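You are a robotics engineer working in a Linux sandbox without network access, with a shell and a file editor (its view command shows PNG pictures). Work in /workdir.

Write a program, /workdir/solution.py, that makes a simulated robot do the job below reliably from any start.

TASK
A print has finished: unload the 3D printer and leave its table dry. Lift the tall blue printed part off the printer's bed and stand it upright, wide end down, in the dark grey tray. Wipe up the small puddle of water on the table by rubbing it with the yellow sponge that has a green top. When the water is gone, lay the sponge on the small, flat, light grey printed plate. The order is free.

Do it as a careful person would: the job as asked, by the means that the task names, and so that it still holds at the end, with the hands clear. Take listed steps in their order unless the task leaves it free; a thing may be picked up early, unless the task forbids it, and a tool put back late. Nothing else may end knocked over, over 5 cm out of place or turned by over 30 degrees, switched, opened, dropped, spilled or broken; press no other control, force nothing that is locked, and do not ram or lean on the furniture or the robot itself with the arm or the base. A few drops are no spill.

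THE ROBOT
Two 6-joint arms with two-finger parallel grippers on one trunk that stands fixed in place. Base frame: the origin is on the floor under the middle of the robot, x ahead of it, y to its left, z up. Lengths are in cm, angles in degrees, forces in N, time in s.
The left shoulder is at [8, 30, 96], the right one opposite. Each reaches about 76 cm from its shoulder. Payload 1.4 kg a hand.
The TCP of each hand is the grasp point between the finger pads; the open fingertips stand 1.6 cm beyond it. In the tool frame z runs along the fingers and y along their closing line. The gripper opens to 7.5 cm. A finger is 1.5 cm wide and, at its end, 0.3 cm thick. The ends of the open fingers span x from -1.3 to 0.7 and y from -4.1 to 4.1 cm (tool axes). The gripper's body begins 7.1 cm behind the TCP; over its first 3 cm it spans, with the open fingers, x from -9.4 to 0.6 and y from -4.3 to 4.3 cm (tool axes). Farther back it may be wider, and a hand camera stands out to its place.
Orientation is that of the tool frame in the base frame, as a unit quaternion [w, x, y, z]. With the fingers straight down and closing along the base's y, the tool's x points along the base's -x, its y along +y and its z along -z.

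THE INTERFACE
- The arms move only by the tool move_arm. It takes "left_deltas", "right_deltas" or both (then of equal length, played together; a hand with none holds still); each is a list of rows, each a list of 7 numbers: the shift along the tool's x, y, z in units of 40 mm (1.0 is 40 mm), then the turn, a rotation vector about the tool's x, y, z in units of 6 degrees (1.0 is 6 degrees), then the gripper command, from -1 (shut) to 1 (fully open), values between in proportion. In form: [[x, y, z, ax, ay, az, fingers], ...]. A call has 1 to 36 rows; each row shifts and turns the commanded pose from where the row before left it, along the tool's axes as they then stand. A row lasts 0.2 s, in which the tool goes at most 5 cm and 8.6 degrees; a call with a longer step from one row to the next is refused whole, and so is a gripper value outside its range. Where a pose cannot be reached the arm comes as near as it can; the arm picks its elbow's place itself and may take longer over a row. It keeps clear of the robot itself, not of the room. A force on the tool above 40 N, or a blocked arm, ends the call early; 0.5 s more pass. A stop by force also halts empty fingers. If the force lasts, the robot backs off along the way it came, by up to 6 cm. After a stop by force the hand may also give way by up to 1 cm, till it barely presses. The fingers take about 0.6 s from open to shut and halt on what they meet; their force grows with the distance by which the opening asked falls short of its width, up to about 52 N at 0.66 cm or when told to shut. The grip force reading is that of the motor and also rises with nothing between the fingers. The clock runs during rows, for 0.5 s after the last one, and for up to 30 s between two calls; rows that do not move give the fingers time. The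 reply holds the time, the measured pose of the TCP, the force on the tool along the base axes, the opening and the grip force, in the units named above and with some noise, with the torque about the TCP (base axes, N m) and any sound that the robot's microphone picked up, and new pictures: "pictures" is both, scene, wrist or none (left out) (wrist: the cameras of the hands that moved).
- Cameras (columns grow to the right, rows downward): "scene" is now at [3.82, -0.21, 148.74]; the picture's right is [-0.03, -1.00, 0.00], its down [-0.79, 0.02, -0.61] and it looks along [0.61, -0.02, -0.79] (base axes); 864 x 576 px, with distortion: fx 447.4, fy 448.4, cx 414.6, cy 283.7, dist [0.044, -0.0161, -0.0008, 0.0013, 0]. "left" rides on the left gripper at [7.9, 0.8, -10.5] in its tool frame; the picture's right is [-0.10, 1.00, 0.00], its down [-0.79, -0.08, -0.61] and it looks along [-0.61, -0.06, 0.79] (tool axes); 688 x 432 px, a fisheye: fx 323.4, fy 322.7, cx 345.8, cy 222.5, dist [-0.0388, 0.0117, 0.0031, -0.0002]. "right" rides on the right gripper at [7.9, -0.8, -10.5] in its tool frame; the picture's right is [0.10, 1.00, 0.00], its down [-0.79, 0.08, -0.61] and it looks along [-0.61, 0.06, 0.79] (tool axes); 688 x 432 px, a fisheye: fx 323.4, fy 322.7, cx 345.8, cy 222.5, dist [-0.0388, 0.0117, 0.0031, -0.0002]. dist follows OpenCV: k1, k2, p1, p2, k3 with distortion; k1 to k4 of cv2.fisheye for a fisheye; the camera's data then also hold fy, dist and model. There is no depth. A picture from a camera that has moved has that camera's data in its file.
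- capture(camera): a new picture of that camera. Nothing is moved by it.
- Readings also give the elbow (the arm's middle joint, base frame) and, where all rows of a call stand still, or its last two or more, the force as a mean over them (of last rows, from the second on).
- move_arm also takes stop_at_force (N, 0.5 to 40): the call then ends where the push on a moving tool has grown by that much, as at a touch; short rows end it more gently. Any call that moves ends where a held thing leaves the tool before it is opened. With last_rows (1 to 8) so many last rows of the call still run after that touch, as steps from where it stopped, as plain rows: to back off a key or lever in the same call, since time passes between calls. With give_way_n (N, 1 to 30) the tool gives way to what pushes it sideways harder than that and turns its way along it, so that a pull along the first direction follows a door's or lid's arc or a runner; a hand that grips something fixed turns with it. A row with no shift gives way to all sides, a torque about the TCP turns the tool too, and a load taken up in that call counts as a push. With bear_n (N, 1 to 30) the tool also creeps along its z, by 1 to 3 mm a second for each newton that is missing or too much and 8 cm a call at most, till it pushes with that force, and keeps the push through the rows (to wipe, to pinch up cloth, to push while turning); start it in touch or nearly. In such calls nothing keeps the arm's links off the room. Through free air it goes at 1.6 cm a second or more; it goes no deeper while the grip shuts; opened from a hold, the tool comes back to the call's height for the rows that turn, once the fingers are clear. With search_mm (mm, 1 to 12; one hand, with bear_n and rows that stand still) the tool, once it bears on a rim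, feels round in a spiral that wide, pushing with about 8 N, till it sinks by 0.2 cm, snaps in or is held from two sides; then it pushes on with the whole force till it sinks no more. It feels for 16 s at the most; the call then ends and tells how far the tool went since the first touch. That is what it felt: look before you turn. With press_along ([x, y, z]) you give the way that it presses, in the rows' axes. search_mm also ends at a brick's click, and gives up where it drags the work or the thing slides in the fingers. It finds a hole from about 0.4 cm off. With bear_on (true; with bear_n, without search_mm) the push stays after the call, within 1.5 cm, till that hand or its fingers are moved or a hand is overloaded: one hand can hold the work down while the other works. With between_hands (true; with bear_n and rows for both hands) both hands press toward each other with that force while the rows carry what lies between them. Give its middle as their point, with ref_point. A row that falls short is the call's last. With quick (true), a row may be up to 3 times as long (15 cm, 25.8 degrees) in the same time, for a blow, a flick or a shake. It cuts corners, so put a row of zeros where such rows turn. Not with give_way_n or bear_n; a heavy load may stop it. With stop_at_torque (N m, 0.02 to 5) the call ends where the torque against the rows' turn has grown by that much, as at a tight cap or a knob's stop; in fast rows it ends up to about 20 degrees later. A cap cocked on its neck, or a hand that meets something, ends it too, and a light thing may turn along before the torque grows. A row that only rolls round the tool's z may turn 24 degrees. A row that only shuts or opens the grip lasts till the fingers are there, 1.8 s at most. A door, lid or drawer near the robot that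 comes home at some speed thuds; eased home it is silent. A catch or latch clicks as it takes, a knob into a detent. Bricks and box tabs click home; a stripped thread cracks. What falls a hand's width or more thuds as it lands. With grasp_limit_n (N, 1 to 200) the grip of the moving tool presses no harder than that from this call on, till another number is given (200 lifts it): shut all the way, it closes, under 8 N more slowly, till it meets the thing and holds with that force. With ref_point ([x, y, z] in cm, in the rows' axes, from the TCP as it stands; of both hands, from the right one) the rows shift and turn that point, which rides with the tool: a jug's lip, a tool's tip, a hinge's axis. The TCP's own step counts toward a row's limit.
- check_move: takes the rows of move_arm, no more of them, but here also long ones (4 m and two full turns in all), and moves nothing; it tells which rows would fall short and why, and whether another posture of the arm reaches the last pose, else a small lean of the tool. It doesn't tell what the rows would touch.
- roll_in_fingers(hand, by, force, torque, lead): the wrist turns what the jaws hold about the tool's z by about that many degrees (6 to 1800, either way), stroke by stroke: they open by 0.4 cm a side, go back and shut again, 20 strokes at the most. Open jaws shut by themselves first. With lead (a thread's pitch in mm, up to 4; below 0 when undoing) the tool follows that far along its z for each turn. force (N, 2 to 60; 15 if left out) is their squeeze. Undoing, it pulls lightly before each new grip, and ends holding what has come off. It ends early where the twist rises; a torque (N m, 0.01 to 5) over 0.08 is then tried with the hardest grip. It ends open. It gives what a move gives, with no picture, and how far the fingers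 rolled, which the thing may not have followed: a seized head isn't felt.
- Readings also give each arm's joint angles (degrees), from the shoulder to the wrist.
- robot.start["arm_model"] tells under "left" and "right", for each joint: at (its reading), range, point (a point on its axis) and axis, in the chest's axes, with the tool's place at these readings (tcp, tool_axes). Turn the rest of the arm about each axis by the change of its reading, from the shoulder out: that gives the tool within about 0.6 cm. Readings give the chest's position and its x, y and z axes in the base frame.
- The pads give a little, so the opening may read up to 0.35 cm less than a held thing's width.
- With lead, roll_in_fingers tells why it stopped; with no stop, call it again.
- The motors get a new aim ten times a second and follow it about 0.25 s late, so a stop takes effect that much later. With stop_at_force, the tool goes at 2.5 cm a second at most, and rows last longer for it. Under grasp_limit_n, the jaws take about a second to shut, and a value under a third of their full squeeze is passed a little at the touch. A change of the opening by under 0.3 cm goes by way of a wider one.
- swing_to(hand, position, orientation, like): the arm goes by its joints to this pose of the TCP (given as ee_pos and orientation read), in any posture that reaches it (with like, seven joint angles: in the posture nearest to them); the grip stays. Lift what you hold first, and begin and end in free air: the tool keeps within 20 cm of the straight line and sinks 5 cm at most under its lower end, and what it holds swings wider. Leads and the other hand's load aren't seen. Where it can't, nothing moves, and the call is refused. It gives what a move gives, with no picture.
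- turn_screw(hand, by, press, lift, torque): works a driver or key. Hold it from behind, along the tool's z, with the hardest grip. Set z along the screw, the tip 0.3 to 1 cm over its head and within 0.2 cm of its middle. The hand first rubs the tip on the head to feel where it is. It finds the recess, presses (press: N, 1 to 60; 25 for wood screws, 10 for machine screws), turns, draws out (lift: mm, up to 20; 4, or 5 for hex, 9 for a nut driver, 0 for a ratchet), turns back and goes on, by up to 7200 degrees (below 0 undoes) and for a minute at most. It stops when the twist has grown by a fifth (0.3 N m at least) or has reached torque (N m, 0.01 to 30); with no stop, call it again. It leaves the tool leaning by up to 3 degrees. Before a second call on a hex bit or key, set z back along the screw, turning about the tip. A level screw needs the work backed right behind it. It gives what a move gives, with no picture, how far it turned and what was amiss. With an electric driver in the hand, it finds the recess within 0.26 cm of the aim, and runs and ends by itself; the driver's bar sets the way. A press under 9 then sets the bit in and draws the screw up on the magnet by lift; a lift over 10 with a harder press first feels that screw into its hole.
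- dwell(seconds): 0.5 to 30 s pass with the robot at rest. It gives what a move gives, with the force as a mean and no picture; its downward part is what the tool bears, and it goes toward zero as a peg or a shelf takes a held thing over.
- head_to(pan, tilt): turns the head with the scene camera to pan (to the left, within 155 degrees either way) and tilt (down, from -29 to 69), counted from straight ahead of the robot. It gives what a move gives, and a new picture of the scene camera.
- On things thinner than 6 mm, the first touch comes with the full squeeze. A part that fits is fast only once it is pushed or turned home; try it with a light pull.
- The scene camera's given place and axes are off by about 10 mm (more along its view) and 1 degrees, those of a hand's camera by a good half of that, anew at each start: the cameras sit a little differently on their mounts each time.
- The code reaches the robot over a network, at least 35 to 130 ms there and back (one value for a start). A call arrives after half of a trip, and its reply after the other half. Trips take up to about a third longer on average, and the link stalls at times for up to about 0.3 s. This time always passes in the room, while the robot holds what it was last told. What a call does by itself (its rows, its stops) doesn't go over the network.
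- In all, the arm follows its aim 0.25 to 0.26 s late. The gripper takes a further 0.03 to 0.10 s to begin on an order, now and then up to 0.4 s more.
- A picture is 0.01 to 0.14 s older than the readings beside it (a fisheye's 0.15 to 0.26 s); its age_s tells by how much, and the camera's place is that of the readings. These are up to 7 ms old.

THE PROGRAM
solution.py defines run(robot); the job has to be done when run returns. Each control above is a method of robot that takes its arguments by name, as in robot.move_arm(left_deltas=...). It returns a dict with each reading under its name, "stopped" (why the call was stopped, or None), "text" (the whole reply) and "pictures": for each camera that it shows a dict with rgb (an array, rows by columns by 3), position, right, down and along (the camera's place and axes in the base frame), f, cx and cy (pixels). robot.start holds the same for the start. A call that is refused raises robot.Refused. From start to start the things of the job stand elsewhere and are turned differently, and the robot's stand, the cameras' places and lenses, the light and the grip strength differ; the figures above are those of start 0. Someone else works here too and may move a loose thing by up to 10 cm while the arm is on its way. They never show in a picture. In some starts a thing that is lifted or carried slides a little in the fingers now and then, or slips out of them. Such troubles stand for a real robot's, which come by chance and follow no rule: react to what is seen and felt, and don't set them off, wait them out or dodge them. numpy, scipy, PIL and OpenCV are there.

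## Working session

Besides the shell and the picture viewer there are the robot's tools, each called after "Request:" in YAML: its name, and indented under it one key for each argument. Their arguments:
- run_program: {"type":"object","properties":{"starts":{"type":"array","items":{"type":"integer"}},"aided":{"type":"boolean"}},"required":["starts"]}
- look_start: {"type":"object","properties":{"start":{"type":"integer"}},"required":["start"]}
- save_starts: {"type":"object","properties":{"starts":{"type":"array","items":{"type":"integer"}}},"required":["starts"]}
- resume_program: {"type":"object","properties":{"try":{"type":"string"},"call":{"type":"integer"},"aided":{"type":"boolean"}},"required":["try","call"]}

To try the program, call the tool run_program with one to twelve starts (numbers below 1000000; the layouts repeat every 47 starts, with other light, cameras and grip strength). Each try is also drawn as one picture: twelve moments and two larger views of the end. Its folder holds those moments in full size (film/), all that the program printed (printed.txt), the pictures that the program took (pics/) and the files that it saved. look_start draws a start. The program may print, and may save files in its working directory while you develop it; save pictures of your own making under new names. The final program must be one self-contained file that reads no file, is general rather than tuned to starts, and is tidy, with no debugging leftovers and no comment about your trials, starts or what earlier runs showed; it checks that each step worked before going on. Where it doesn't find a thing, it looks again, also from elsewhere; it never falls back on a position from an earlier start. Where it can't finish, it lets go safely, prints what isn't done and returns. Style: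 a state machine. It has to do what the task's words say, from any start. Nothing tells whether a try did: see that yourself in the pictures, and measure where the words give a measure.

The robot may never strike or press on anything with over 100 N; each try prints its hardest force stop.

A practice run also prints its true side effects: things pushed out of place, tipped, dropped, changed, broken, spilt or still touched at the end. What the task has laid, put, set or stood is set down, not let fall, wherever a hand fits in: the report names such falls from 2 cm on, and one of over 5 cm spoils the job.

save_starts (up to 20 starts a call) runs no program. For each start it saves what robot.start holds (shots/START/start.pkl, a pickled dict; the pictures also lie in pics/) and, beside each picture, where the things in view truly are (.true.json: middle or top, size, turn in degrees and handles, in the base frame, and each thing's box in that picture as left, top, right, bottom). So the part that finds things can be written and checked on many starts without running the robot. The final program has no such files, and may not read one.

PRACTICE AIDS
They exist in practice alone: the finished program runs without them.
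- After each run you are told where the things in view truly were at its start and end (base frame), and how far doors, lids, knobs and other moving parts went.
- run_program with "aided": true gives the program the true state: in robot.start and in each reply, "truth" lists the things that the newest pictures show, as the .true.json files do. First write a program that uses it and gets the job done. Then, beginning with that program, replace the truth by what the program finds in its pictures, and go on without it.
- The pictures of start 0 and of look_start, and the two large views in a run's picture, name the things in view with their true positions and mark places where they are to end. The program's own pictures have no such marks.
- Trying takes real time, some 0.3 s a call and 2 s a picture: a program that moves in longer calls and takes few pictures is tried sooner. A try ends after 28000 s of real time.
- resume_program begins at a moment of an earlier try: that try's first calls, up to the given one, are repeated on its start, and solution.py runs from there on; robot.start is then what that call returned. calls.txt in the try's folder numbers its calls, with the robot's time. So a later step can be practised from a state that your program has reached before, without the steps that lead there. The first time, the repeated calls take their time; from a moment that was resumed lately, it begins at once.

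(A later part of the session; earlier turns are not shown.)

```bash
cd /workdir/dev; ls; cat build.sh; wc -l p1_vision.py p2_robot.py p3_job.py; cat p2_robot.py
```

```text
a1.py
a2.py
a3.py
a4.py
build.sh
cam.py
e1.py
e2.py
e3.py
ed.py
harness.py
kin.py
lg.py
lib0.py
m0.jpg
m1.jpg
m2.jpg
m3.jpg
mont.py
ov.py
p1_vision.py
p2_robot.py
p3_job.py
reach.py
sol.py
summ.py
t1.py
t10.py
t11.py
t12.py
t13.py
t2.py
t3.py
t4.py
t5.py
t6.py
t7.py
t8.py
t9.py
v1
z.jpg
z.py
z1.jpg
#!/bin/bash
cd /workdir/dev
cat p1_vision.py p2_robot.py p3_job.py > sol.py
if [ "$1" = final ]; then cp sol.py ../solution.py; else cat sol.py harness.py > ../solution.py; fi
python3 -c "import sol" && wc -l ../solution.py
  570 p1_vision.py
  213 p2_robot.py
  505 p3_job.py
 1288 total


# ---------------------------------------------------------------- the robot

class Arm:
    """Moves are made from the measured pose, because the soft joints rest a little off their aim."""

    def __init__(self, robot, side):
        self.robot, self.side = robot, side
        self.outward = 1 if side == "left" else -1
        self.root = np.array([6.0, 30.0 * self.outward, 96.0])
        self.opening = FULL_OPENING
        self.camera_correction = NO_STEP
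        self.height_error = 0.0     # how much too high the readings are, as found at the last grip
        self.lean_error = 0.0       # and how much too level
        self.read(robot.start)

    def read(self, reply):
        w, x, y, z = reply[f"{self.side}_orientation"]
        self.pose = Pose(np.array(reply[f"{self.side}_ee_pos"], float), Rotation.from_quat([x, y, z, w]).as_matrix())
        self.width = reply[f"{self.side}_width"]
        self.elbow = np.array(reply[f"{self.side}_elbow"], float)

    @property
    def heading(self):
        return bearing(self.pose.axes[:, 1]) - 90

    @property
    def holding(self):
        return self.opening == 0 and self.width > 1.2

    def heading_to(self, point):
        return bearing(point - self.root)

    def links(self, pose):
        """The way out along the arm's plane, the shoulder, the forearm's end and the wrist."""
        wrist = pose.place(WRIST)
        out = towards(self.heading_to(wrist))
        link = unit(out * (pose.axes[:, 2] @ out) + UP * pose.axes[2, 2])
        return out, self.root + 2 * out, wrist - WRIST_LINK * link, wrist

    def leeway(self, pose):
        """How far a pose lies inside the arm's limits, with five degrees of a joint counted as 1 cm."""
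        out, shoulder, end, wrist = self.links(pose)
        span = np.linalg.norm(end - shoulder)
        rise, link_rise = (bearing([v @ out, v[2]]) for v in (end - shoulder, wrist - end))
        droop = np.degrees(np.arccos(np.clip((FOREARM ** 2 + span ** 2 - UPPER_ARM ** 2) / (2 * FOREARM * span), -1, 1)))
        bend = wrap(rise - droop - link_rise)
        roll = np.degrees(np.arccos(np.clip(pose.axes[:, 0] @ np.cross(np.cross(UP, out), unit(wrist - end)), -1, 1)))
        return min(UPPER_ARM + FOREARM - span, span - 14, (bend + 74) / 5, (101 - bend) / 5, (110 - roll) / 5)

    def hand_balls(self, pose):
        """Balls that cover the hand from the wrist to the roots of the fingers."""
        _, _, end, wrist = self.links(pose)
        palm = pose.place([[-4.4, y, -10.0] for y in (-4.5, 0.0, 4.5)])
        middles = [*palm, (palm[1] + wrist) / 2, wrist, (wrist + end) / 2, end]
        return [(middle, 5.0) for middle in middles] + [(pose.place(HAND_CAMERA), 3.0)]

    def balls(self):
        _, shoulder, end, _ = self.links(self.pose)
        middles = [*np.linspace(end, self.elbow, 9), *np.linspace(self.elbow, shoulder, 9)]
        return self.hand_balls(self.pose) + [(middle, 5.0) for middle in middles]

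    def freedom(self, pose, part):
        """The leeway at a pose, or the hand's distance from the tall part where that is less."""
        if not part:
            return self.leeway(pose)
        stem = part.place(np.linspace(0, PART.size[2], 8)[:, None] * UP)
        gaps = [np.linalg.norm(stem - middle, axis=1).min() - radius for middle, radius in self.hand_balls(pose)]
        return min(self.leeway(pose), min(gaps) - STEM_RADIUS)

    def stand_off(self, pose, way):
        """The pose shifted by the whole way, or by as much of it as is in reach."""
        poses = [pose.shifted(share * way) for share in (1.0, 0.85, 0.7, 0.55)]
        return next((p for p in poses if self.leeway(p) > 0.3), poses[-1])

    def fingers(self):
        """The two fingers as convex pieces in tool axes."""
        return [np.array([[x, side * (self.width / 2 + y), z]
                          for back, thickness, z in ((-1.3, 0.35, 1.6), (-9.4, 2.7, -7.0))
                          for x in (back, 0.7) for y in (0, thickness)]) for side in (-1, 1)]

    def play(self, steps, **options):
        grip = 2 * self.opening / FULL_OPENING - 1
        rows = [[*map(float, step[:3] / ROW_SHIFT), *map(float, step[3:] / ROW_TURN), grip] for step in steps]
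        for first in range(0, len(rows), ROWS_PER_CALL):
            reply = self.robot.move_arm(**{f"{self.side}_deltas": rows[first:first + ROWS_PER_CALL]}, **options)
            self.read(reply)
            if reply["stopped"]:
                raise StepFailed(f"the {self.side} arm stopped: {reply['stopped']}")
        return reply

    def move(self, *poses, speed=FAST):
        steps = []
        for here, there in zip((self.pose, *poses), poses):
            shift, spin = there.at - here.at, rotvec(here.axes.T @ there.axes)
            count = int(max(np.linalg.norm(shift), np.linalg.norm(spin) / 2.2) / (speed * ROW_TIME)) + 1
            steps += [np.r_[shift @ here.axes @ turn(spin * k / count), spin] / count for k in range(count)]
        self.play(steps)

    def shift(self, *ways, speed=STEADY):
        self.move(*(self.pose.shifted(by) for by in np.cumsum(ways, axis=0)), speed=speed)

    def error(self, pose):
        """How far the tool is from a pose, with six degrees counted as 1 cm."""
        return max(np.linalg.norm(pose.at - self.pose.at), np.linalg.norm(rotvec(pose.axes.T @ self.pose.axes)) / 6)

    def reach(self, pose, speed=STEADY, tolerance=0.35):
        """Moves to a pose and takes out what the joints' sag leaves."""
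        self.move(pose, speed=speed)
        for _ in range(3):
            if self.error(pose) < tolerance:
                break
            self.move(pose, speed=SLOW)
        if self.error(pose) > tolerance + 1.5:
            raise StepFailed(f"the {self.side} hand did not get to its place")

    def rise_to(self, z):
        if self.pose.at[2] < z - 1:
            self.shift(UP * (z - self.pose.at[2]))

    def go_aside(self, x, y, heading, lean):
        """To a place at travelling height on the arm's own side."""
        place = Pose(np.array([x, y * self.outward, TRAVEL_Z]), tool_axes(heading * self.outward, lean))
        if np.linalg.norm(place.at - self.pose.at) > 4:
            self.rise_to(TRAVEL_Z - 1)
            self.move(place)

    def withdraw(self):
        """Draws the open fingers back from a thing; a level hand rises first, to lift its camera."""
        ahead = towards(self.heading)
        if self.pose.axes[2, 2] < -0.6:
            self.shift(-7 * self.pose.axes[:, 2])
        else:
            rise = 3 * UP if self.pose.at[2] < BED_Z + 7 else 0 * UP
            self.shift(rise - 3 * ahead, rise - 8 * ahead)
            self.go_aside(34, 33, 0, 40)

    def touch_down(self, goal):
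        """Sinks in short steps till the hand stays behind them; returns how far above the goal that is.

        A longer first step takes up the joints' friction, which would feel like a touch.
        """
        self.reach(goal.shifted(HOVER * UP), SLOW, 0.6)
        self.shift(-HOVER / 2 * UP, speed=SLOW)
        heights = [self.pose.at[2]]
        while len(heights) < 20 and heights[-1] > goal.at[2] - 3.0:
            self.shift(-SINK_STEP * UP, speed=SLOW)
            heights.append(self.pose.at[2])
            lags = [steps * SINK_STEP - (heights[-1 - steps] - heights[-1]) for steps in range(min(len(heights), 5))]
            if max(lags) > (0.75 if heights[-1] < goal.at[2] + 1.2 else 1.3):
                return heights[-1] - goal.at[2]
        raise StepFailed(f"the {self.side} hand felt nothing to set its load on")

    def shut(self, force):
        self.opening = 0
        self.play(np.zeros((8, 6)), grasp_limit_n=force)

    def open(self, opening=FULL_OPENING):
        self.opening = min(opening, FULL_OPENING)
        self.play(np.zeros((4, 6)))

    def let_go(self):
        """Opens by stages, so that the thing settles between the fingers."""
        self.open(self.width + 1.0)
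        self.open()

    def look(self):
        view = View(self.play(np.zeros((1, 6)), pictures="wrist")["pictures"][self.side], self.camera_correction)
        view.hide(view.silhouette([np.vstack(self.fingers())] if self.holding else self.fingers(), self.pose), 5)
        return view

    def calibrate(self):
        """Finds the hand camera's true place from the fingertips, seen against the light table."""
        lightness = -np.inf
        for count, (x, y) in enumerate(((30, 30), (29, 40), (33, 22), (36, 36), (30, 48))):
            self.go_aside(x, y, 0, 12)
            view = self.look()
            lightness = np.maximum(lightness, view.lightness)
            correction = camera_correction(view, self.pose, lightness) if count else None
            if correction:
                self.camera_correction = correction
                return


class Head:
    """The head camera. Its given pose is corrected by things that a hand has measured as well."""

    def __init__(self, robot, arms):
        self.robot, self.arms = robot, arms
        self.sightings = {}
        self.correction = NO_STEP

    def look(self, angles=HEAD_ANGLES[0]):
        reply = self.robot.head_to(pan=angles[0], tilt=angles[1])
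        return View(reply["pictures"]["scene"], self.correction)

    def hide_arms(self, view):
        for arm in self.arms:
            view.hide_balls(arm.balls())
            view.hide(view.silhouette(arm.fingers(), arm.pose), 6)

    def learn(self, shape, view, seen, measured):
        """Turns and shifts the camera so that what it has seen lies where the hand has measured it."""
        seen, measured = seen.place(shape.middle), measured.place(shape.middle)
        self.sightings[shape] = unit(view.pose.local(seen)), view.given.local(measured)

        def misfit(x):
            gaps = [np.cross(ray, Pose.step(x).local(point)) / 0.4 for ray, point in self.sightings.values()]
            return np.r_[np.ravel(gaps), x / [0.8, 0.8, 1.2, 0.8, 0.8, 0.8]]

        self.correction = Pose.step(least_squares(misfit, np.zeros(6)).x)
        view.pose = view.given @ self.correction
```

```bash
cd /workdir/dev; cat p1_vision.py
```

```text
"""Unload the 3D printer and wipe its table dry.

The left hand stands the blue part in the tray. The right hand wipes up the water with the sponge
and lays the sponge on the grey plate. The head camera finds the things, the hand cameras measure
them from close by, and a state machine chooses each next step from what is seen and felt.
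Lengths are in cm and angles in degrees, in the base frame unless said otherwise.
"""
from collections import Counter
from dataclasses import dataclass
from enum import Enum, auto
from itertools import product

import cv2
import numpy as np
from scipy.optimize import least_squares
from scipy.spatial.transform import Rotation

UP = np.array([0.0, 0.0, 1.0])

# The workplace
TABLE_Z = 90.0
TABLE_TINT = np.array([1.0, 0.94, 0.87])
BED_Z = TABLE_Z + 8.9
WORK_AREA = (24.0, 88.0, -68.0, 58.0)   # x from, x to, y from, y to
FREE_TABLE_END = 79.0                   # x beyond which machines stand
CELL = 0.25                             # grid of the views from above
TRAY_FLOOR = 0.4
STEM_RADIUS = 1.55
PART_MIDDLE = 5.3                       # height of the middle of the part's outline

# The robot; points are in tool axes
UPPER_ARM, FOREARM, WRIST_LINK = 26.4, 25.2, 7.4
WRIST = np.array([-4.4, 0.0, -16.6])
FINGERTIP = np.array([0.7, 3.9, 1.6])   # of the open hand
HAND_CAMERA = np.array([7.9, 0.0, -11.0])
HAND_CAMERA_RADIUS = 1.9
FULL_OPENING = 7.5
ROW_TIME, ROW_SHIFT, ROW_TURN, ROWS_PER_CALL = 0.2, 4.0, 6.0, 36
HEAD_ANGLES = ((0, 47), (-22, 52), (22, 42), (0, 62))

# The job
FAST, STEADY, SLOW = 16.0, 9.0, 4.0     # cm/s
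HOVER, SINK_STEP = 6.0, 0.6             # a load is set down from this height, in such steps
TRAVEL_Z = TABLE_Z + 13.0
PART_GRIP_HEIGHT = 11.2
CREEP = 0.8                             # how far the soft arm gives way outward as its load touches down
SPONGE_GRIP_HEIGHT = 2.2
SPONGE_HOLD_WIDTH = 2.8                 # a narrower grip has the sponge only by its edge or on its side
PART_GRIP_FORCE, SPONGE_GRIP_FORCE = 200, 12
PUDDLE_AREA, DROP_AREA = 9.0, 0.8       # least wet areas in cm2, before and after wiping
WIPE_RADIUS = 11.0
ATTEMPTS, SETBACKS = 6, 20              # tries at one step, and failed steps in all


class StepFailed(Exception):
    """A step did not have the result that it should have."""


# ---------------------------------------------------------------- geometry

def unit(v):
    return v / np.linalg.norm(v, axis=-1, keepdims=True)


def turn(rotvec):
    return Rotation.from_rotvec(np.asarray(rotvec, float), degrees=True).as_matrix()


def rotvec(matrix):
    return Rotation.from_matrix(matrix).as_rotvec(degrees=True)


def bearing(v):
    return float(np.degrees(np.arctan2(v[1], v[0])))


def towards(heading):
    return turn(UP * heading)[:, 0]


def wrap(angle, period=360.0):
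    return (angle + period / 2) % period - period / 2


def flat_distance(a, b):
    return float(np.hypot(a[0] - b[0], a[1] - b[1]))


def at_height(point, z):
    return np.array([point[0], point[1], z])


def swing(a, b):
    """The least rotation that takes the direction a to b."""
    return Rotation.align_vectors([b], [a])[0].as_matrix()


def tool_axes(heading, lean):
    """Fingers down at lean 0 and level at lean 90, closing level, the camera on the lower side."""
    return turn(UP * heading) @ turn([0, -lean, 0]) @ np.diag([-1.0, 1.0, -1.0])


@dataclass(frozen=True, eq=False)
class Pose:
    """A tool's pose, or a thing's with its origin in the middle of its underside."""
    at: np.ndarray
    axes: np.ndarray

    @staticmethod
    def upright(at, yaw=0.0):
        return Pose(np.asarray(at, float), turn(UP * yaw))

    @property
    def yaw(self):
        return bearing(self.axes[:, 0])

    @property
    def tilt(self):
        return float(np.degrees(np.arccos(np.clip(self.axes[2, 2], -1, 1))))

    def place(self, points):
        return np.asarray(points) @ self.axes.T + self.at

    def local(self, points):
        return (np.asarray(points) - self.at) @ self.axes

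    def shifted(self, by):
        return Pose(self.at + by, self.axes)

    def inverse(self):
        return Pose(-self.at @ self.axes, self.axes.T)

    def __matmul__(self, other):
        return Pose(self.place(other.at), self.axes @ other.axes)

    @staticmethod
    def step(values):
        """From a shift and a rotation vector."""
        return Pose(np.asarray(values[:3], float), turn(values[3:]))


NO_STEP = Pose.step(np.zeros(6))


# ---------------------------------------------------------------- the things' shapes and colours

def ring(length, width, corner, z):
    """Points round a rectangle with round corners; a circle when the corners take up all of it."""
    angle = np.radians(np.arange(5, 360, 10))
    c, s = np.cos(angle), np.sin(angle)
    return np.column_stack([np.sign(c) * (length / 2 - corner) + corner * c,
                            np.sign(s) * (width / 2 - corner) + corner * s, np.full(len(c), z)])


def slab(length, width, height, corner):
    return np.vstack([ring(length, width, corner, z) for z in (0, height)])


def lathe(*profile):
    return np.vstack([ring(2 * r, 2 * r, r, z) for r, z in profile])


def ramp(value, low, high):
    return np.clip((value - low) / (high - low), 0, 1).astype(np.float32)


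def part_colour(view):
    r, g, b = cv2.split(view.balanced)
    blue = ramp((np.minimum(b, 1.35 * g) - r - 2) / (b + r + 8), 0.07, 0.21) * ramp((b + 4) / (g + 4), 0.85, 1.0)
    return cv2.morphologyEx(blue, cv2.MORPH_CLOSE, np.ones((7, 3) if view.fisheye else (1, 1)))


def green_colour(view):
    r, g, b = cv2.split(view.tone)
    return ramp(g - np.maximum(r, b), 0.03, 0.11 if view.fisheye else 0.2)


def sponge_colour(view):
    r, g, b = cv2.split(view.tone)
    return np.maximum(ramp(np.minimum(r, g) - b, 0.15, 0.55) * ramp(g - r, -0.4, -0.25), green_colour(view))


def tray_colour(view):
    return ramp(view.blueness, 0.0, 0.1) * ramp(-view.lightness, 0.3, 0.6) * ramp(view.lightness, -2.4, -1.9)


def plate_colour(view):
    return ramp(view.blueness, 0.02, 0.09) * ramp(view.lightness, -0.55, -0.2)


@dataclass(frozen=True, eq=False)
class Shape:
    name: str
    size: tuple     # length, width, height
    pieces: tuple   # the corners of the convex pieces that have its colour
    colour: object  # view -> how well each pixel matches, 0 to 1

    @property
    def middle(self):
        return self.size[2] / 2 * UP

    def edges(self, spacing=0.7):
        """Points along the upper edges of the box round it."""
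        length, width, height = self.size
        corners = np.array([[-1, -1], [1, -1], [1, 1], [-1, 1], [-1, -1]]) * [length / 2, width / 2]
        sides = [np.linspace(a, b, int(np.linalg.norm(b - a) / spacing) + 2) for a, b in zip(corners, corners[1:])]
        return np.insert(np.vstack(sides), 2, height, axis=1)


PART = Shape("blue part", (6.3, 6.3, 13.8),
             (lathe((3.15, 0), (3.15, 1.2), (STEM_RADIUS, 5.5)), lathe((STEM_RADIUS, 5.0), (STEM_RADIUS, 13.8))),
             part_colour)
FOOT = Shape("foot of the blue part", (6.3, 6.3, 1.2), PART.pieces[:1], part_colour)
SPONGE = Shape("sponge", (9.0, 6.0, 3.2), (slab(9.0, 6.0, 3.2, 0.8),), sponge_colour)
TRAY = Shape("tray", (20.0, 13.0, 2.8), (slab(20.0, 13.0, 2.8, 1.2),), tray_colour)
PLATE = Shape("plate", (11.0, 7.5, 1.4), (ring(11.0, 7.5, 0.2, 1.4),), plate_colour)
ON_EDGE = Pose.step([0.0, SPONGE.size[2] / 2, SPONGE.size[1] / 2, 90.0, 0.0, 0.0])
TURNED_OVER = Pose.step([0.0, 0.0, SPONGE.size[2], 180.0, 0.0, 0.0])
BED_EDGE = slab(2.0, 12.0, 4.0, 0.1) + [-5.0, 0.0, -2.7]    # with its clip, as it lies from the part on the bed


# ---------------------------------------------------------------- pictures

class View:
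    """A picture with its camera model, and its colours as logarithms of their ratio to the table's."""

    def __init__(self, picture, correction=NO_STEP):
        self.rgb = cv2.GaussianBlur(np.asarray(picture["rgb"], np.float32), (0, 0), 0.7)
        axes = Rotation.from_matrix(np.column_stack([picture[k] for k in ("right", "down", "along")]))
        self.given = Pose(np.asarray(picture["position"], float), axes.as_matrix())
        self.pose = self.given @ correction
        self.focal = np.array([picture["f"], picture.get("fy", picture["f"])])
        self.centre = np.array([picture["cx"], picture["cy"]])
        self.dist = np.asarray(picture.get("dist", np.zeros(5)), float)
        self.fisheye = picture.get("model") == "fisheye"
        rows, columns = np.indices(self.rgb.shape[:2])
        radius = np.hypot(columns - self.centre[0], rows - self.centre[1]) / self.focal[0]
        self.clear = ((radius < 1.0) | (not self.fisheye)).astype(np.uint8)
        points = grid((36, 66, -45, 45), TABLE_Z, 1.0)
        table = self.sample(self.rgb, points)[self.sample(self.clear, points) > 0]
        sees_table = len(table) > 100
        white = light_colour(table if sees_table else self.rgb[self.clear > 0])
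        self.balanced = self.rgb * np.float32(TABLE_TINT * white[0] / white if sees_table else 1)
        self.tone = np.log((self.rgb + 4) / (white + 4)).astype(np.float32)
        self.lightness = self.tone.mean(axis=2)
        self.blueness = self.tone[..., 2] - self.tone[..., 0]

    def bend(self, angle):
        return np.polyval(np.r_[self.dist[3::-1], 1.0], angle ** 2)

    def project(self, points):
        local = self.pose.local(points)
        xy, z = local[..., :2], local[..., 2:]
        if self.fisheye:
            r = np.linalg.norm(xy, axis=-1, keepdims=True) + 1e-9
            angle = np.minimum(np.arctan2(r, z), 1.5)
            return xy / r * angle * self.bend(angle) * self.focal + self.centre
        k1, k2, p1, p2, k3 = self.dist
        xy = xy / np.maximum(z, 1e-3)
        r2 = np.minimum((xy ** 2).sum(axis=-1, keepdims=True), 2.5)
        skew = 2 * xy.prod(axis=-1, keepdims=True) * [p1, p2] + (r2 + 2 * xy ** 2) * [p2, p1]
        return (xy * np.polyval([k3, k2, k1, 1], r2) + skew) * self.focal + self.centre

    def ray(self, pixel):
        xy = (np.asarray(pixel, float) - self.centre) / self.focal
        if self.fisheye:
            angle = r = np.linalg.norm(xy) + 1e-9
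            for _ in range(8):
                angle = r / self.bend(angle)
            return self.pose.axes @ np.r_[xy / r * np.sin(angle), np.cos(angle)]
        xy = cv2.undistortPoints(xy.reshape(1, 1, 2), np.eye(3), self.dist).ravel()
        return self.pose.axes @ unit(np.r_[xy, 1.0])

    def on_level(self, pixel, z):
        ray = self.ray(pixel)
        return self.pose.at + ray * (z - self.pose.at[2]) / min(ray[2], -1e-3)

    def sample(self, image, points):
        return pick(image, self.project(points))

    def outline(self, pieces, pose, spacing=0.4):
        """For each piece: points along its outline as seen from here, and the way on from each."""
        outlines = []
        for piece in pieces:
            rays = pose.place(piece) - self.pose.at
            facing = rays @ swing(UP, unit(unit(rays).mean(axis=0)))
            hull = cv2.convexHull((1000 * facing[:, :2] / facing[:, 2:]).astype(np.float32), returnPoints=False)
            corners = piece[np.r_[hull.ravel(), hull[0]]]
            way = np.r_[0, np.cumsum(np.linalg.norm(np.diff(corners, axis=0), axis=1))]
            steps = np.arange(0, way[-1] - 0.05, spacing)
            outlines.append([np.column_stack([np.interp(steps + ahead, way, c) for c in corners.T])
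                             for ahead in (0, 0.05)])
        return outlines

    def silhouette(self, pieces, pose):
        mask = np.zeros_like(self.clear)
        for points, _ in self.outline(pieces, pose, 0.2):
            cv2.fillPoly(mask, [np.round(self.project(pose.place(points))).astype(np.int32)], 1)
        return mask

    def hide(self, mask, margin):
        self.clear[grow(mask, margin) > 0] = 0

    def hide_balls(self, balls):
        for middle, radius in balls:
            depth = self.pose.local(middle)[2]
            pixel = self.project(middle)
            if depth > 2 * radius and np.abs(pixel).max() < 3000:
                size = self.focal[0] * radius * np.linalg.norm(middle - self.pose.at) / depth ** 2
                cv2.circle(self.clear, tuple(int(v) for v in pixel), int(size), 0, -1)


def light_colour(colours):
    light = colours.sum(axis=1)
    return np.median(colours[light >= 0.7 * np.percentile(light, 80)], axis=0) + 1e-3


def pick(image, pixels):
    pixels = np.clip(pixels, -1e4, 1e4).astype(np.float32)
    return cv2.remap(image, pixels[..., 0], pixels[..., 1], cv2.INTER_LINEAR)


def grow(mask, pixels):
    return cv2.dilate(mask, cv2.getStructuringElement(cv2.MORPH_ELLIPSE, (2 * pixels + 1,) * 2))


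def opened(mask, size):
    return cv2.morphologyEx(mask.astype(np.uint8), cv2.MORPH_OPEN, np.ones((size, size)))


def closed(mask, size):
    return cv2.morphologyEx(mask.astype(np.uint8), cv2.MORPH_CLOSE, np.ones((size, size)))


def within(area, point):
    return area[0] < point[0] < area[1] and area[2] < point[1] < area[3]


def grid(area, z, cell=CELL):
    x, y = np.meshgrid(np.arange(area[0], area[1], cell), np.arange(area[2], area[3], cell), indexing="ij")
    return np.stack([x, y, np.full_like(x, z)], axis=-1)


def patches(mask, least):
    """The connected patches of a mask that have at least so many cells, the largest first."""
    _, labels, stats, _ = cv2.connectedComponentsWithStats(mask.astype(np.uint8))
    areas = stats[1:, cv2.CC_STAT_AREA]
    return [labels == k + 1 for k in np.argsort(-areas)[:12] if areas[k] >= least]


# ---------------------------------------------------------------- finding things

def edge_offsets(view, colour, pixels, outward, search):
    """How far outward of each pixel the colour ends, and whether it clearly does so there."""
    steps = np.arange(-search - 5, search + 6)
    lines = pixels[:, None] + outward[:, None] * steps[:, None]
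    drop = cv2.filter2D(pick(colour, lines), -1, np.array([[1, 2, 2, 0, -2, -2, -1]], np.float32) / 5)
    drop *= cv2.erode(pick(view.clear, lines), np.ones((1, 7), np.uint8))
    each = np.arange(len(pixels))
    rough = 5 + np.argmax((drop * np.exp(-0.5 * (steps / (1.5 * search)) ** 2))[:, 5:-5], axis=1)
    slope = np.linalg.norm(np.gradient(pick(view.rgb, lines), axis=1), axis=2)
    near = np.abs(np.arange(len(steps)) - rough[:, None]) <= 3
    sharp = np.argmax(slope * near, axis=1)
    before, peak, after = (slope[each, sharp + k] for k in (-1, 0, 1))
    between = np.clip(0.5 * (after - before) / np.maximum(2 * peak - before - after, 1e-6), -0.5, 0.5)
    return steps[sharp] + between, drop[each, rough] > 0.3


def fit_outline(view, shape, colour, guess, slack, reach, frame=None):
    """Moves a shape from a guessed pose till its outline lies on the edges of its colour.

    slack: how far the guess may be off along and about the axes of the frame, which are the base's
    through the shape's middle unless given; reach: how far in pixels.
    """
    slack = np.maximum(slack, 1e-3)
    frame = frame or Pose.upright(guess.place(shape.middle))
    held = frame.inverse() @ guess

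    def posed(x):
        return frame @ Pose.step(x * slack) @ held

    def misfit(x):
        gaps = ((view.project(posed(x).place(points)) - targets) * outward).sum(axis=1)
        soft = max(1.0, search / 4)
        return np.r_[0.8 * np.sign(gaps) * soft * np.sqrt(np.log1p((gaps / soft) ** 2)), x]

    x = np.zeros(6)
    for search in (reach, reach, reach * 2 // 3, reach // 3 + 1, 3, 3):
        pose = posed(x)
        points, onward = (np.vstack(v) for v in zip(*view.outline(shape.pieces, pose)))
        pixels = view.project(pose.place(points))
        outward = unit(view.project(pose.place(onward)) - pixels + 1e-9)[:, ::-1] * [1, -1]
        offsets, use = edge_offsets(view, colour, pixels, outward, search)
        use &= pick(view.silhouette(shape.pieces, pose), (pixels + 3 * outward)[None])[0] == 0
        if use.sum() < 12:
            return None
        points, outward, targets = points[use], outward[use], (pixels + outward * offsets[:, None])[use]
        x = least_squares(misfit, x, method="lm", max_nfev=80).x
    return posed(x)


def agreement(view, shape, colour, pose):
    """How much more of the colour lies in the shape than round it, and the share of it in sight."""
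    inside = view.silhouette(shape.pieces, pose)
    margin = max(3, int(0.15 * np.sqrt(inside.sum())))
    around = (grow(inside, margin) > inside) & (view.clear > 0)
    seen = (inside > 0) & (view.clear > 0)
    if min(seen.sum(), around.sum()) < 20:
        return 0.0, 0.0
    return float(colour[seen].mean() - colour[around].mean()), float(seen.sum() / inside.sum())


def best_fit(view, shape, colour, guesses, slack, reach, frame=None, least=0.55):
    """The pose that agrees best with the picture, from any of the guesses; None if none agrees."""
    best, best_score = None, least
    for guess in guesses:
        pose = fit_outline(view, shape, colour, guess, np.asarray(slack, float), reach, frame)
        if pose is not None:
            score, share = agreement(view, shape, colour, pose)
            if score > best_score and share > 0.3:
                best, best_score = pose, score
    return best


def snapped(view, shape, colour, pose, radius):
    """The pose shifted on its level, by about that radius at most, to where it covers most of the colour."""
    middle = pose.place(shape.middle)
    inside = view.silhouette(shape.pieces, pose)
    left, top, width, height = cv2.boundingRect(inside)
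    if not width:
        return pose
    cover = cv2.filter2D((2 * colour - 1) * view.clear, -1, inside[top:top + height, left:left + width],
                         anchor=(0, 0), borderType=cv2.BORDER_CONSTANT)
    shifts = np.stack(np.indices(cover.shape)[::-1], axis=-1) - [left, top]
    near = np.linalg.norm(shifts, axis=-1) < radius * view.focal[0] / np.linalg.norm(middle - view.pose.at)
    return pose.shifted(view.on_level(view.project(middle) + shifts[near][cover[near].argmax()], middle[2]) - middle)


def find_flat(view, shape, expected=None, stance=NO_STEP):
    """The pose of the tray, the plate or the sponge in the head camera's picture."""
    length, width, height = shape.size
    colour = shape.colour(view)
    points = grid(WORK_AREA, TABLE_Z + (height if shape is PLATE else stance.place(shape.middle)[2]))
    mask = view.sample(colour * view.clear, points) > 0.5
    mask = opened(closed(mask, 3) | (closed(mask, 41) > view.sample(view.clear, points)), 7)
    green = view.sample(green_colour(view), points)
    guesses = [expected] if expected else []
    for patch in patches(mask, 0.4 * length * width / CELL ** 2):
        if patch.sum() * CELL ** 2 > 2.6 * length * width or (shape is SPONGE and green[patch].mean() < 0.03):
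            continue
        middle, _, yaw = cv2.minAreaRect(points[patch][:, :2].astype(np.float32))
        turns = range(0, 180, 90 if stance is NO_STEP else 45)
        guesses += [Pose.upright([*middle, TABLE_Z], yaw + extra) @ stance for extra in turns]
    return best_fit(view, shape, colour, guesses, (3, 3, 0, 0, 0, 20), 7)


def find_sponge(view):
    """The pose of the sponge in the head camera's picture, lying flat or standing on a long edge."""
    colour, green = SPONGE.colour(view), green_colour(view)
    poses = filter(None, (find_flat(view, SPONGE, stance=stance) for stance in (NO_STEP, ON_EDGE)))
    pose = max(poses, key=lambda p: agreement(view, SPONGE, colour, p)[0] - 0.03 * (p.tilt > 45), default=None)
    if not pose or pose.tilt < 45:
        return pose
    top = SPONGE.edges()
    return max((pose, pose @ TURNED_OVER), key=lambda p: view.sample(green, p.place(top)[None]).mean())


def levelled(seen, hand):
    """A measured pose turned upright about the hand, whose readings are off by some degrees."""
    righting = rotvec(swing(seen.axes[:, 2], UP))
    righting *= min(1.0, 7.0 / (np.linalg.norm(righting) + 1e-6))
    return Pose.upright(hand.at + turn(righting) @ (seen.at - hand.at), seen.yaw)


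def measure_flat(view, shape, expected, hand):
    """The pose of the plate or the sponge in a hand camera's picture."""
    colour = shape.colour(view)
    guesses = [expected] + [snapped(view, shape, colour, expected, radius) for radius in (3, 10)]
    seen = best_fit(view, shape, colour, guesses, (3, 3, 1.2, 4, 4, 12), 24, least=0.78)
    return levelled(seen, hand) if seen and seen.tilt < 20 else None


def find_foot(view, expected):
    """The pose of the part's foot in the head camera's picture, while the hand hides the stem."""
    colour = FOOT.colour(view)
    guess = snapped(view, FOOT, colour, expected, 5)
    view.hide_balls([(guess.place([0, 0, 7]), 4.0)])
    return best_fit(view, FOOT, colour, [guess], (3, 3, 0, 0, 0, 0), 6, least=0.63)


def on_bed(part):
    return part.at[2] > BED_Z - 4.5


def find_part(view):
    """The pose of the blue part in the head camera's picture; beyond the free table it stands on the bed."""
    colour = PART.colour(view)
    guesses = []
    for patch in patches(closed((colour > 0.5) * view.clear, 3), 200):
        middle = np.argwhere(patch)[:, ::-1].mean(axis=0)
        base = BED_Z if view.on_level(middle, TABLE_Z + PART_MIDDLE)[0] > FREE_TABLE_END else TABLE_Z
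        guesses.append(Pose.upright(at_height(view.on_level(middle, base + PART_MIDDLE), base)))
    guesses = [guess for guess in guesses if within(WORK_AREA, guess.at)]
    return best_fit(view, PART, colour, guesses, (3, 3, 0, 0, 0, 0), 6)


def measure_part(view, expected):
    """The pose of the standing part in a hand camera's picture, which shows it upside down."""
    if on_bed(expected):
        view.hide(view.silhouette([BED_EDGE], expected), 3)
    colour = PART.colour(view)
    top = expected.place([0, 0, PART.size[2]])
    distance = np.linalg.norm(top - view.pose.at)
    guesses = [expected]
    for patch in patches(opened(colour > 0.5, 7), 1500)[:2]:
        rows, columns = np.nonzero(patch)
        end = [columns[rows > rows.max() - 15].mean(), rows.max() - 0.5 * view.focal[0] * STEM_RADIUS / distance]
        guesses.append(expected.shifted(view.pose.at + distance * view.ray(end) - top))
    return best_fit(view, PART, colour, guesses, (3, 3, 3, 5, 5, 0), 24)


def camera_correction(view, tool, lightness):
    """How far a hand camera sits from its given place, as the open fingertips show."""
    dark = opened(lightness < -0.6, 2)
    tips = tool.place([FINGERTIP, FINGERTIP * [1, -1, 1]])
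    found = []
    for column, row in view.project(tips).astype(int):
        top, left = row - 60, column - 50
        fingers = [p for p in patches(dark[top:row + 70, left:column + 50], 200) if p[-1].any()]
        if not fingers or fingers[0][0].any():
            return None
        rows, columns = np.nonzero(fingers[0])
        found.append([left + columns[rows <= rows.min() + 2].mean() - 0.5, top + rows.min() - 1.0])
    fit = least_squares(lambda shift: (view.project(tips - view.pose.axes @ shift) - found).ravel(), np.zeros(3))
    return Pose(fit.x, np.eye(3)) if np.abs(fit.fun).max() < 3 and np.linalg.norm(fit.x) < 2.5 else None


class TableMap:
    """The table from above, as the head camera sees it: where it is free, and where it looks wet."""

    def __init__(self, view, things):
        self.points = grid(WORK_AREA, TABLE_Z)
        self.seen = view.sample(view.clear, self.points) > 0
        light, blue = view.sample(view.lightness, self.points), view.sample(view.blueness, self.points)
        plain = self.seen & (np.abs(light) < 0.45) & (np.abs(blue) < 0.12)

        def excess(values):
            values = cv2.GaussianBlur(values, (0, 0), 1.3)
            coded = np.where(plain, np.clip(128 + 250 * values, 0, 255), 128).astype(np.uint8)
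            return values - (cv2.medianBlur(coded, 49) - 128.0) / 250

        light, blue = excess(light), excess(blue)
        taken = opened(~plain | (light < -0.22) | (blue < -0.04) | (blue > 0.09), 2)
        for shape, pose in things.items():
            taken |= view.sample(view.silhouette(shape.pieces, pose), self.points)
        free = (patches(grow(taken, 5) == 0, 1) or [np.zeros_like(plain)])[0]
        self.room = cv2.distanceTransform(grow(free.astype(np.uint8), 5), cv2.DIST_L2, 5) * CELL
        self.wetness = np.minimum(-light / 0.08, blue / 0.035) * free

    def at(self, image, points):
        cells = (np.asarray(points)[..., :2] - self.points[0, 0, :2]) / CELL
        return pick(image.astype(np.float32), cells.reshape(1, -1, 2)[..., ::-1])[0]

    def water(self, least, near=None):
        """The points of the largest wet patch of at least that area, if there is one."""
        wet = self.wetness > 0.45
        if near is not None:
            wet &= np.linalg.norm(self.points - near, axis=-1) < WIPE_RADIUS
        found = patches(opened(closed(wet, 5), 3), least / CELL ** 2)
        return self.points[found[0]] if found else None
```

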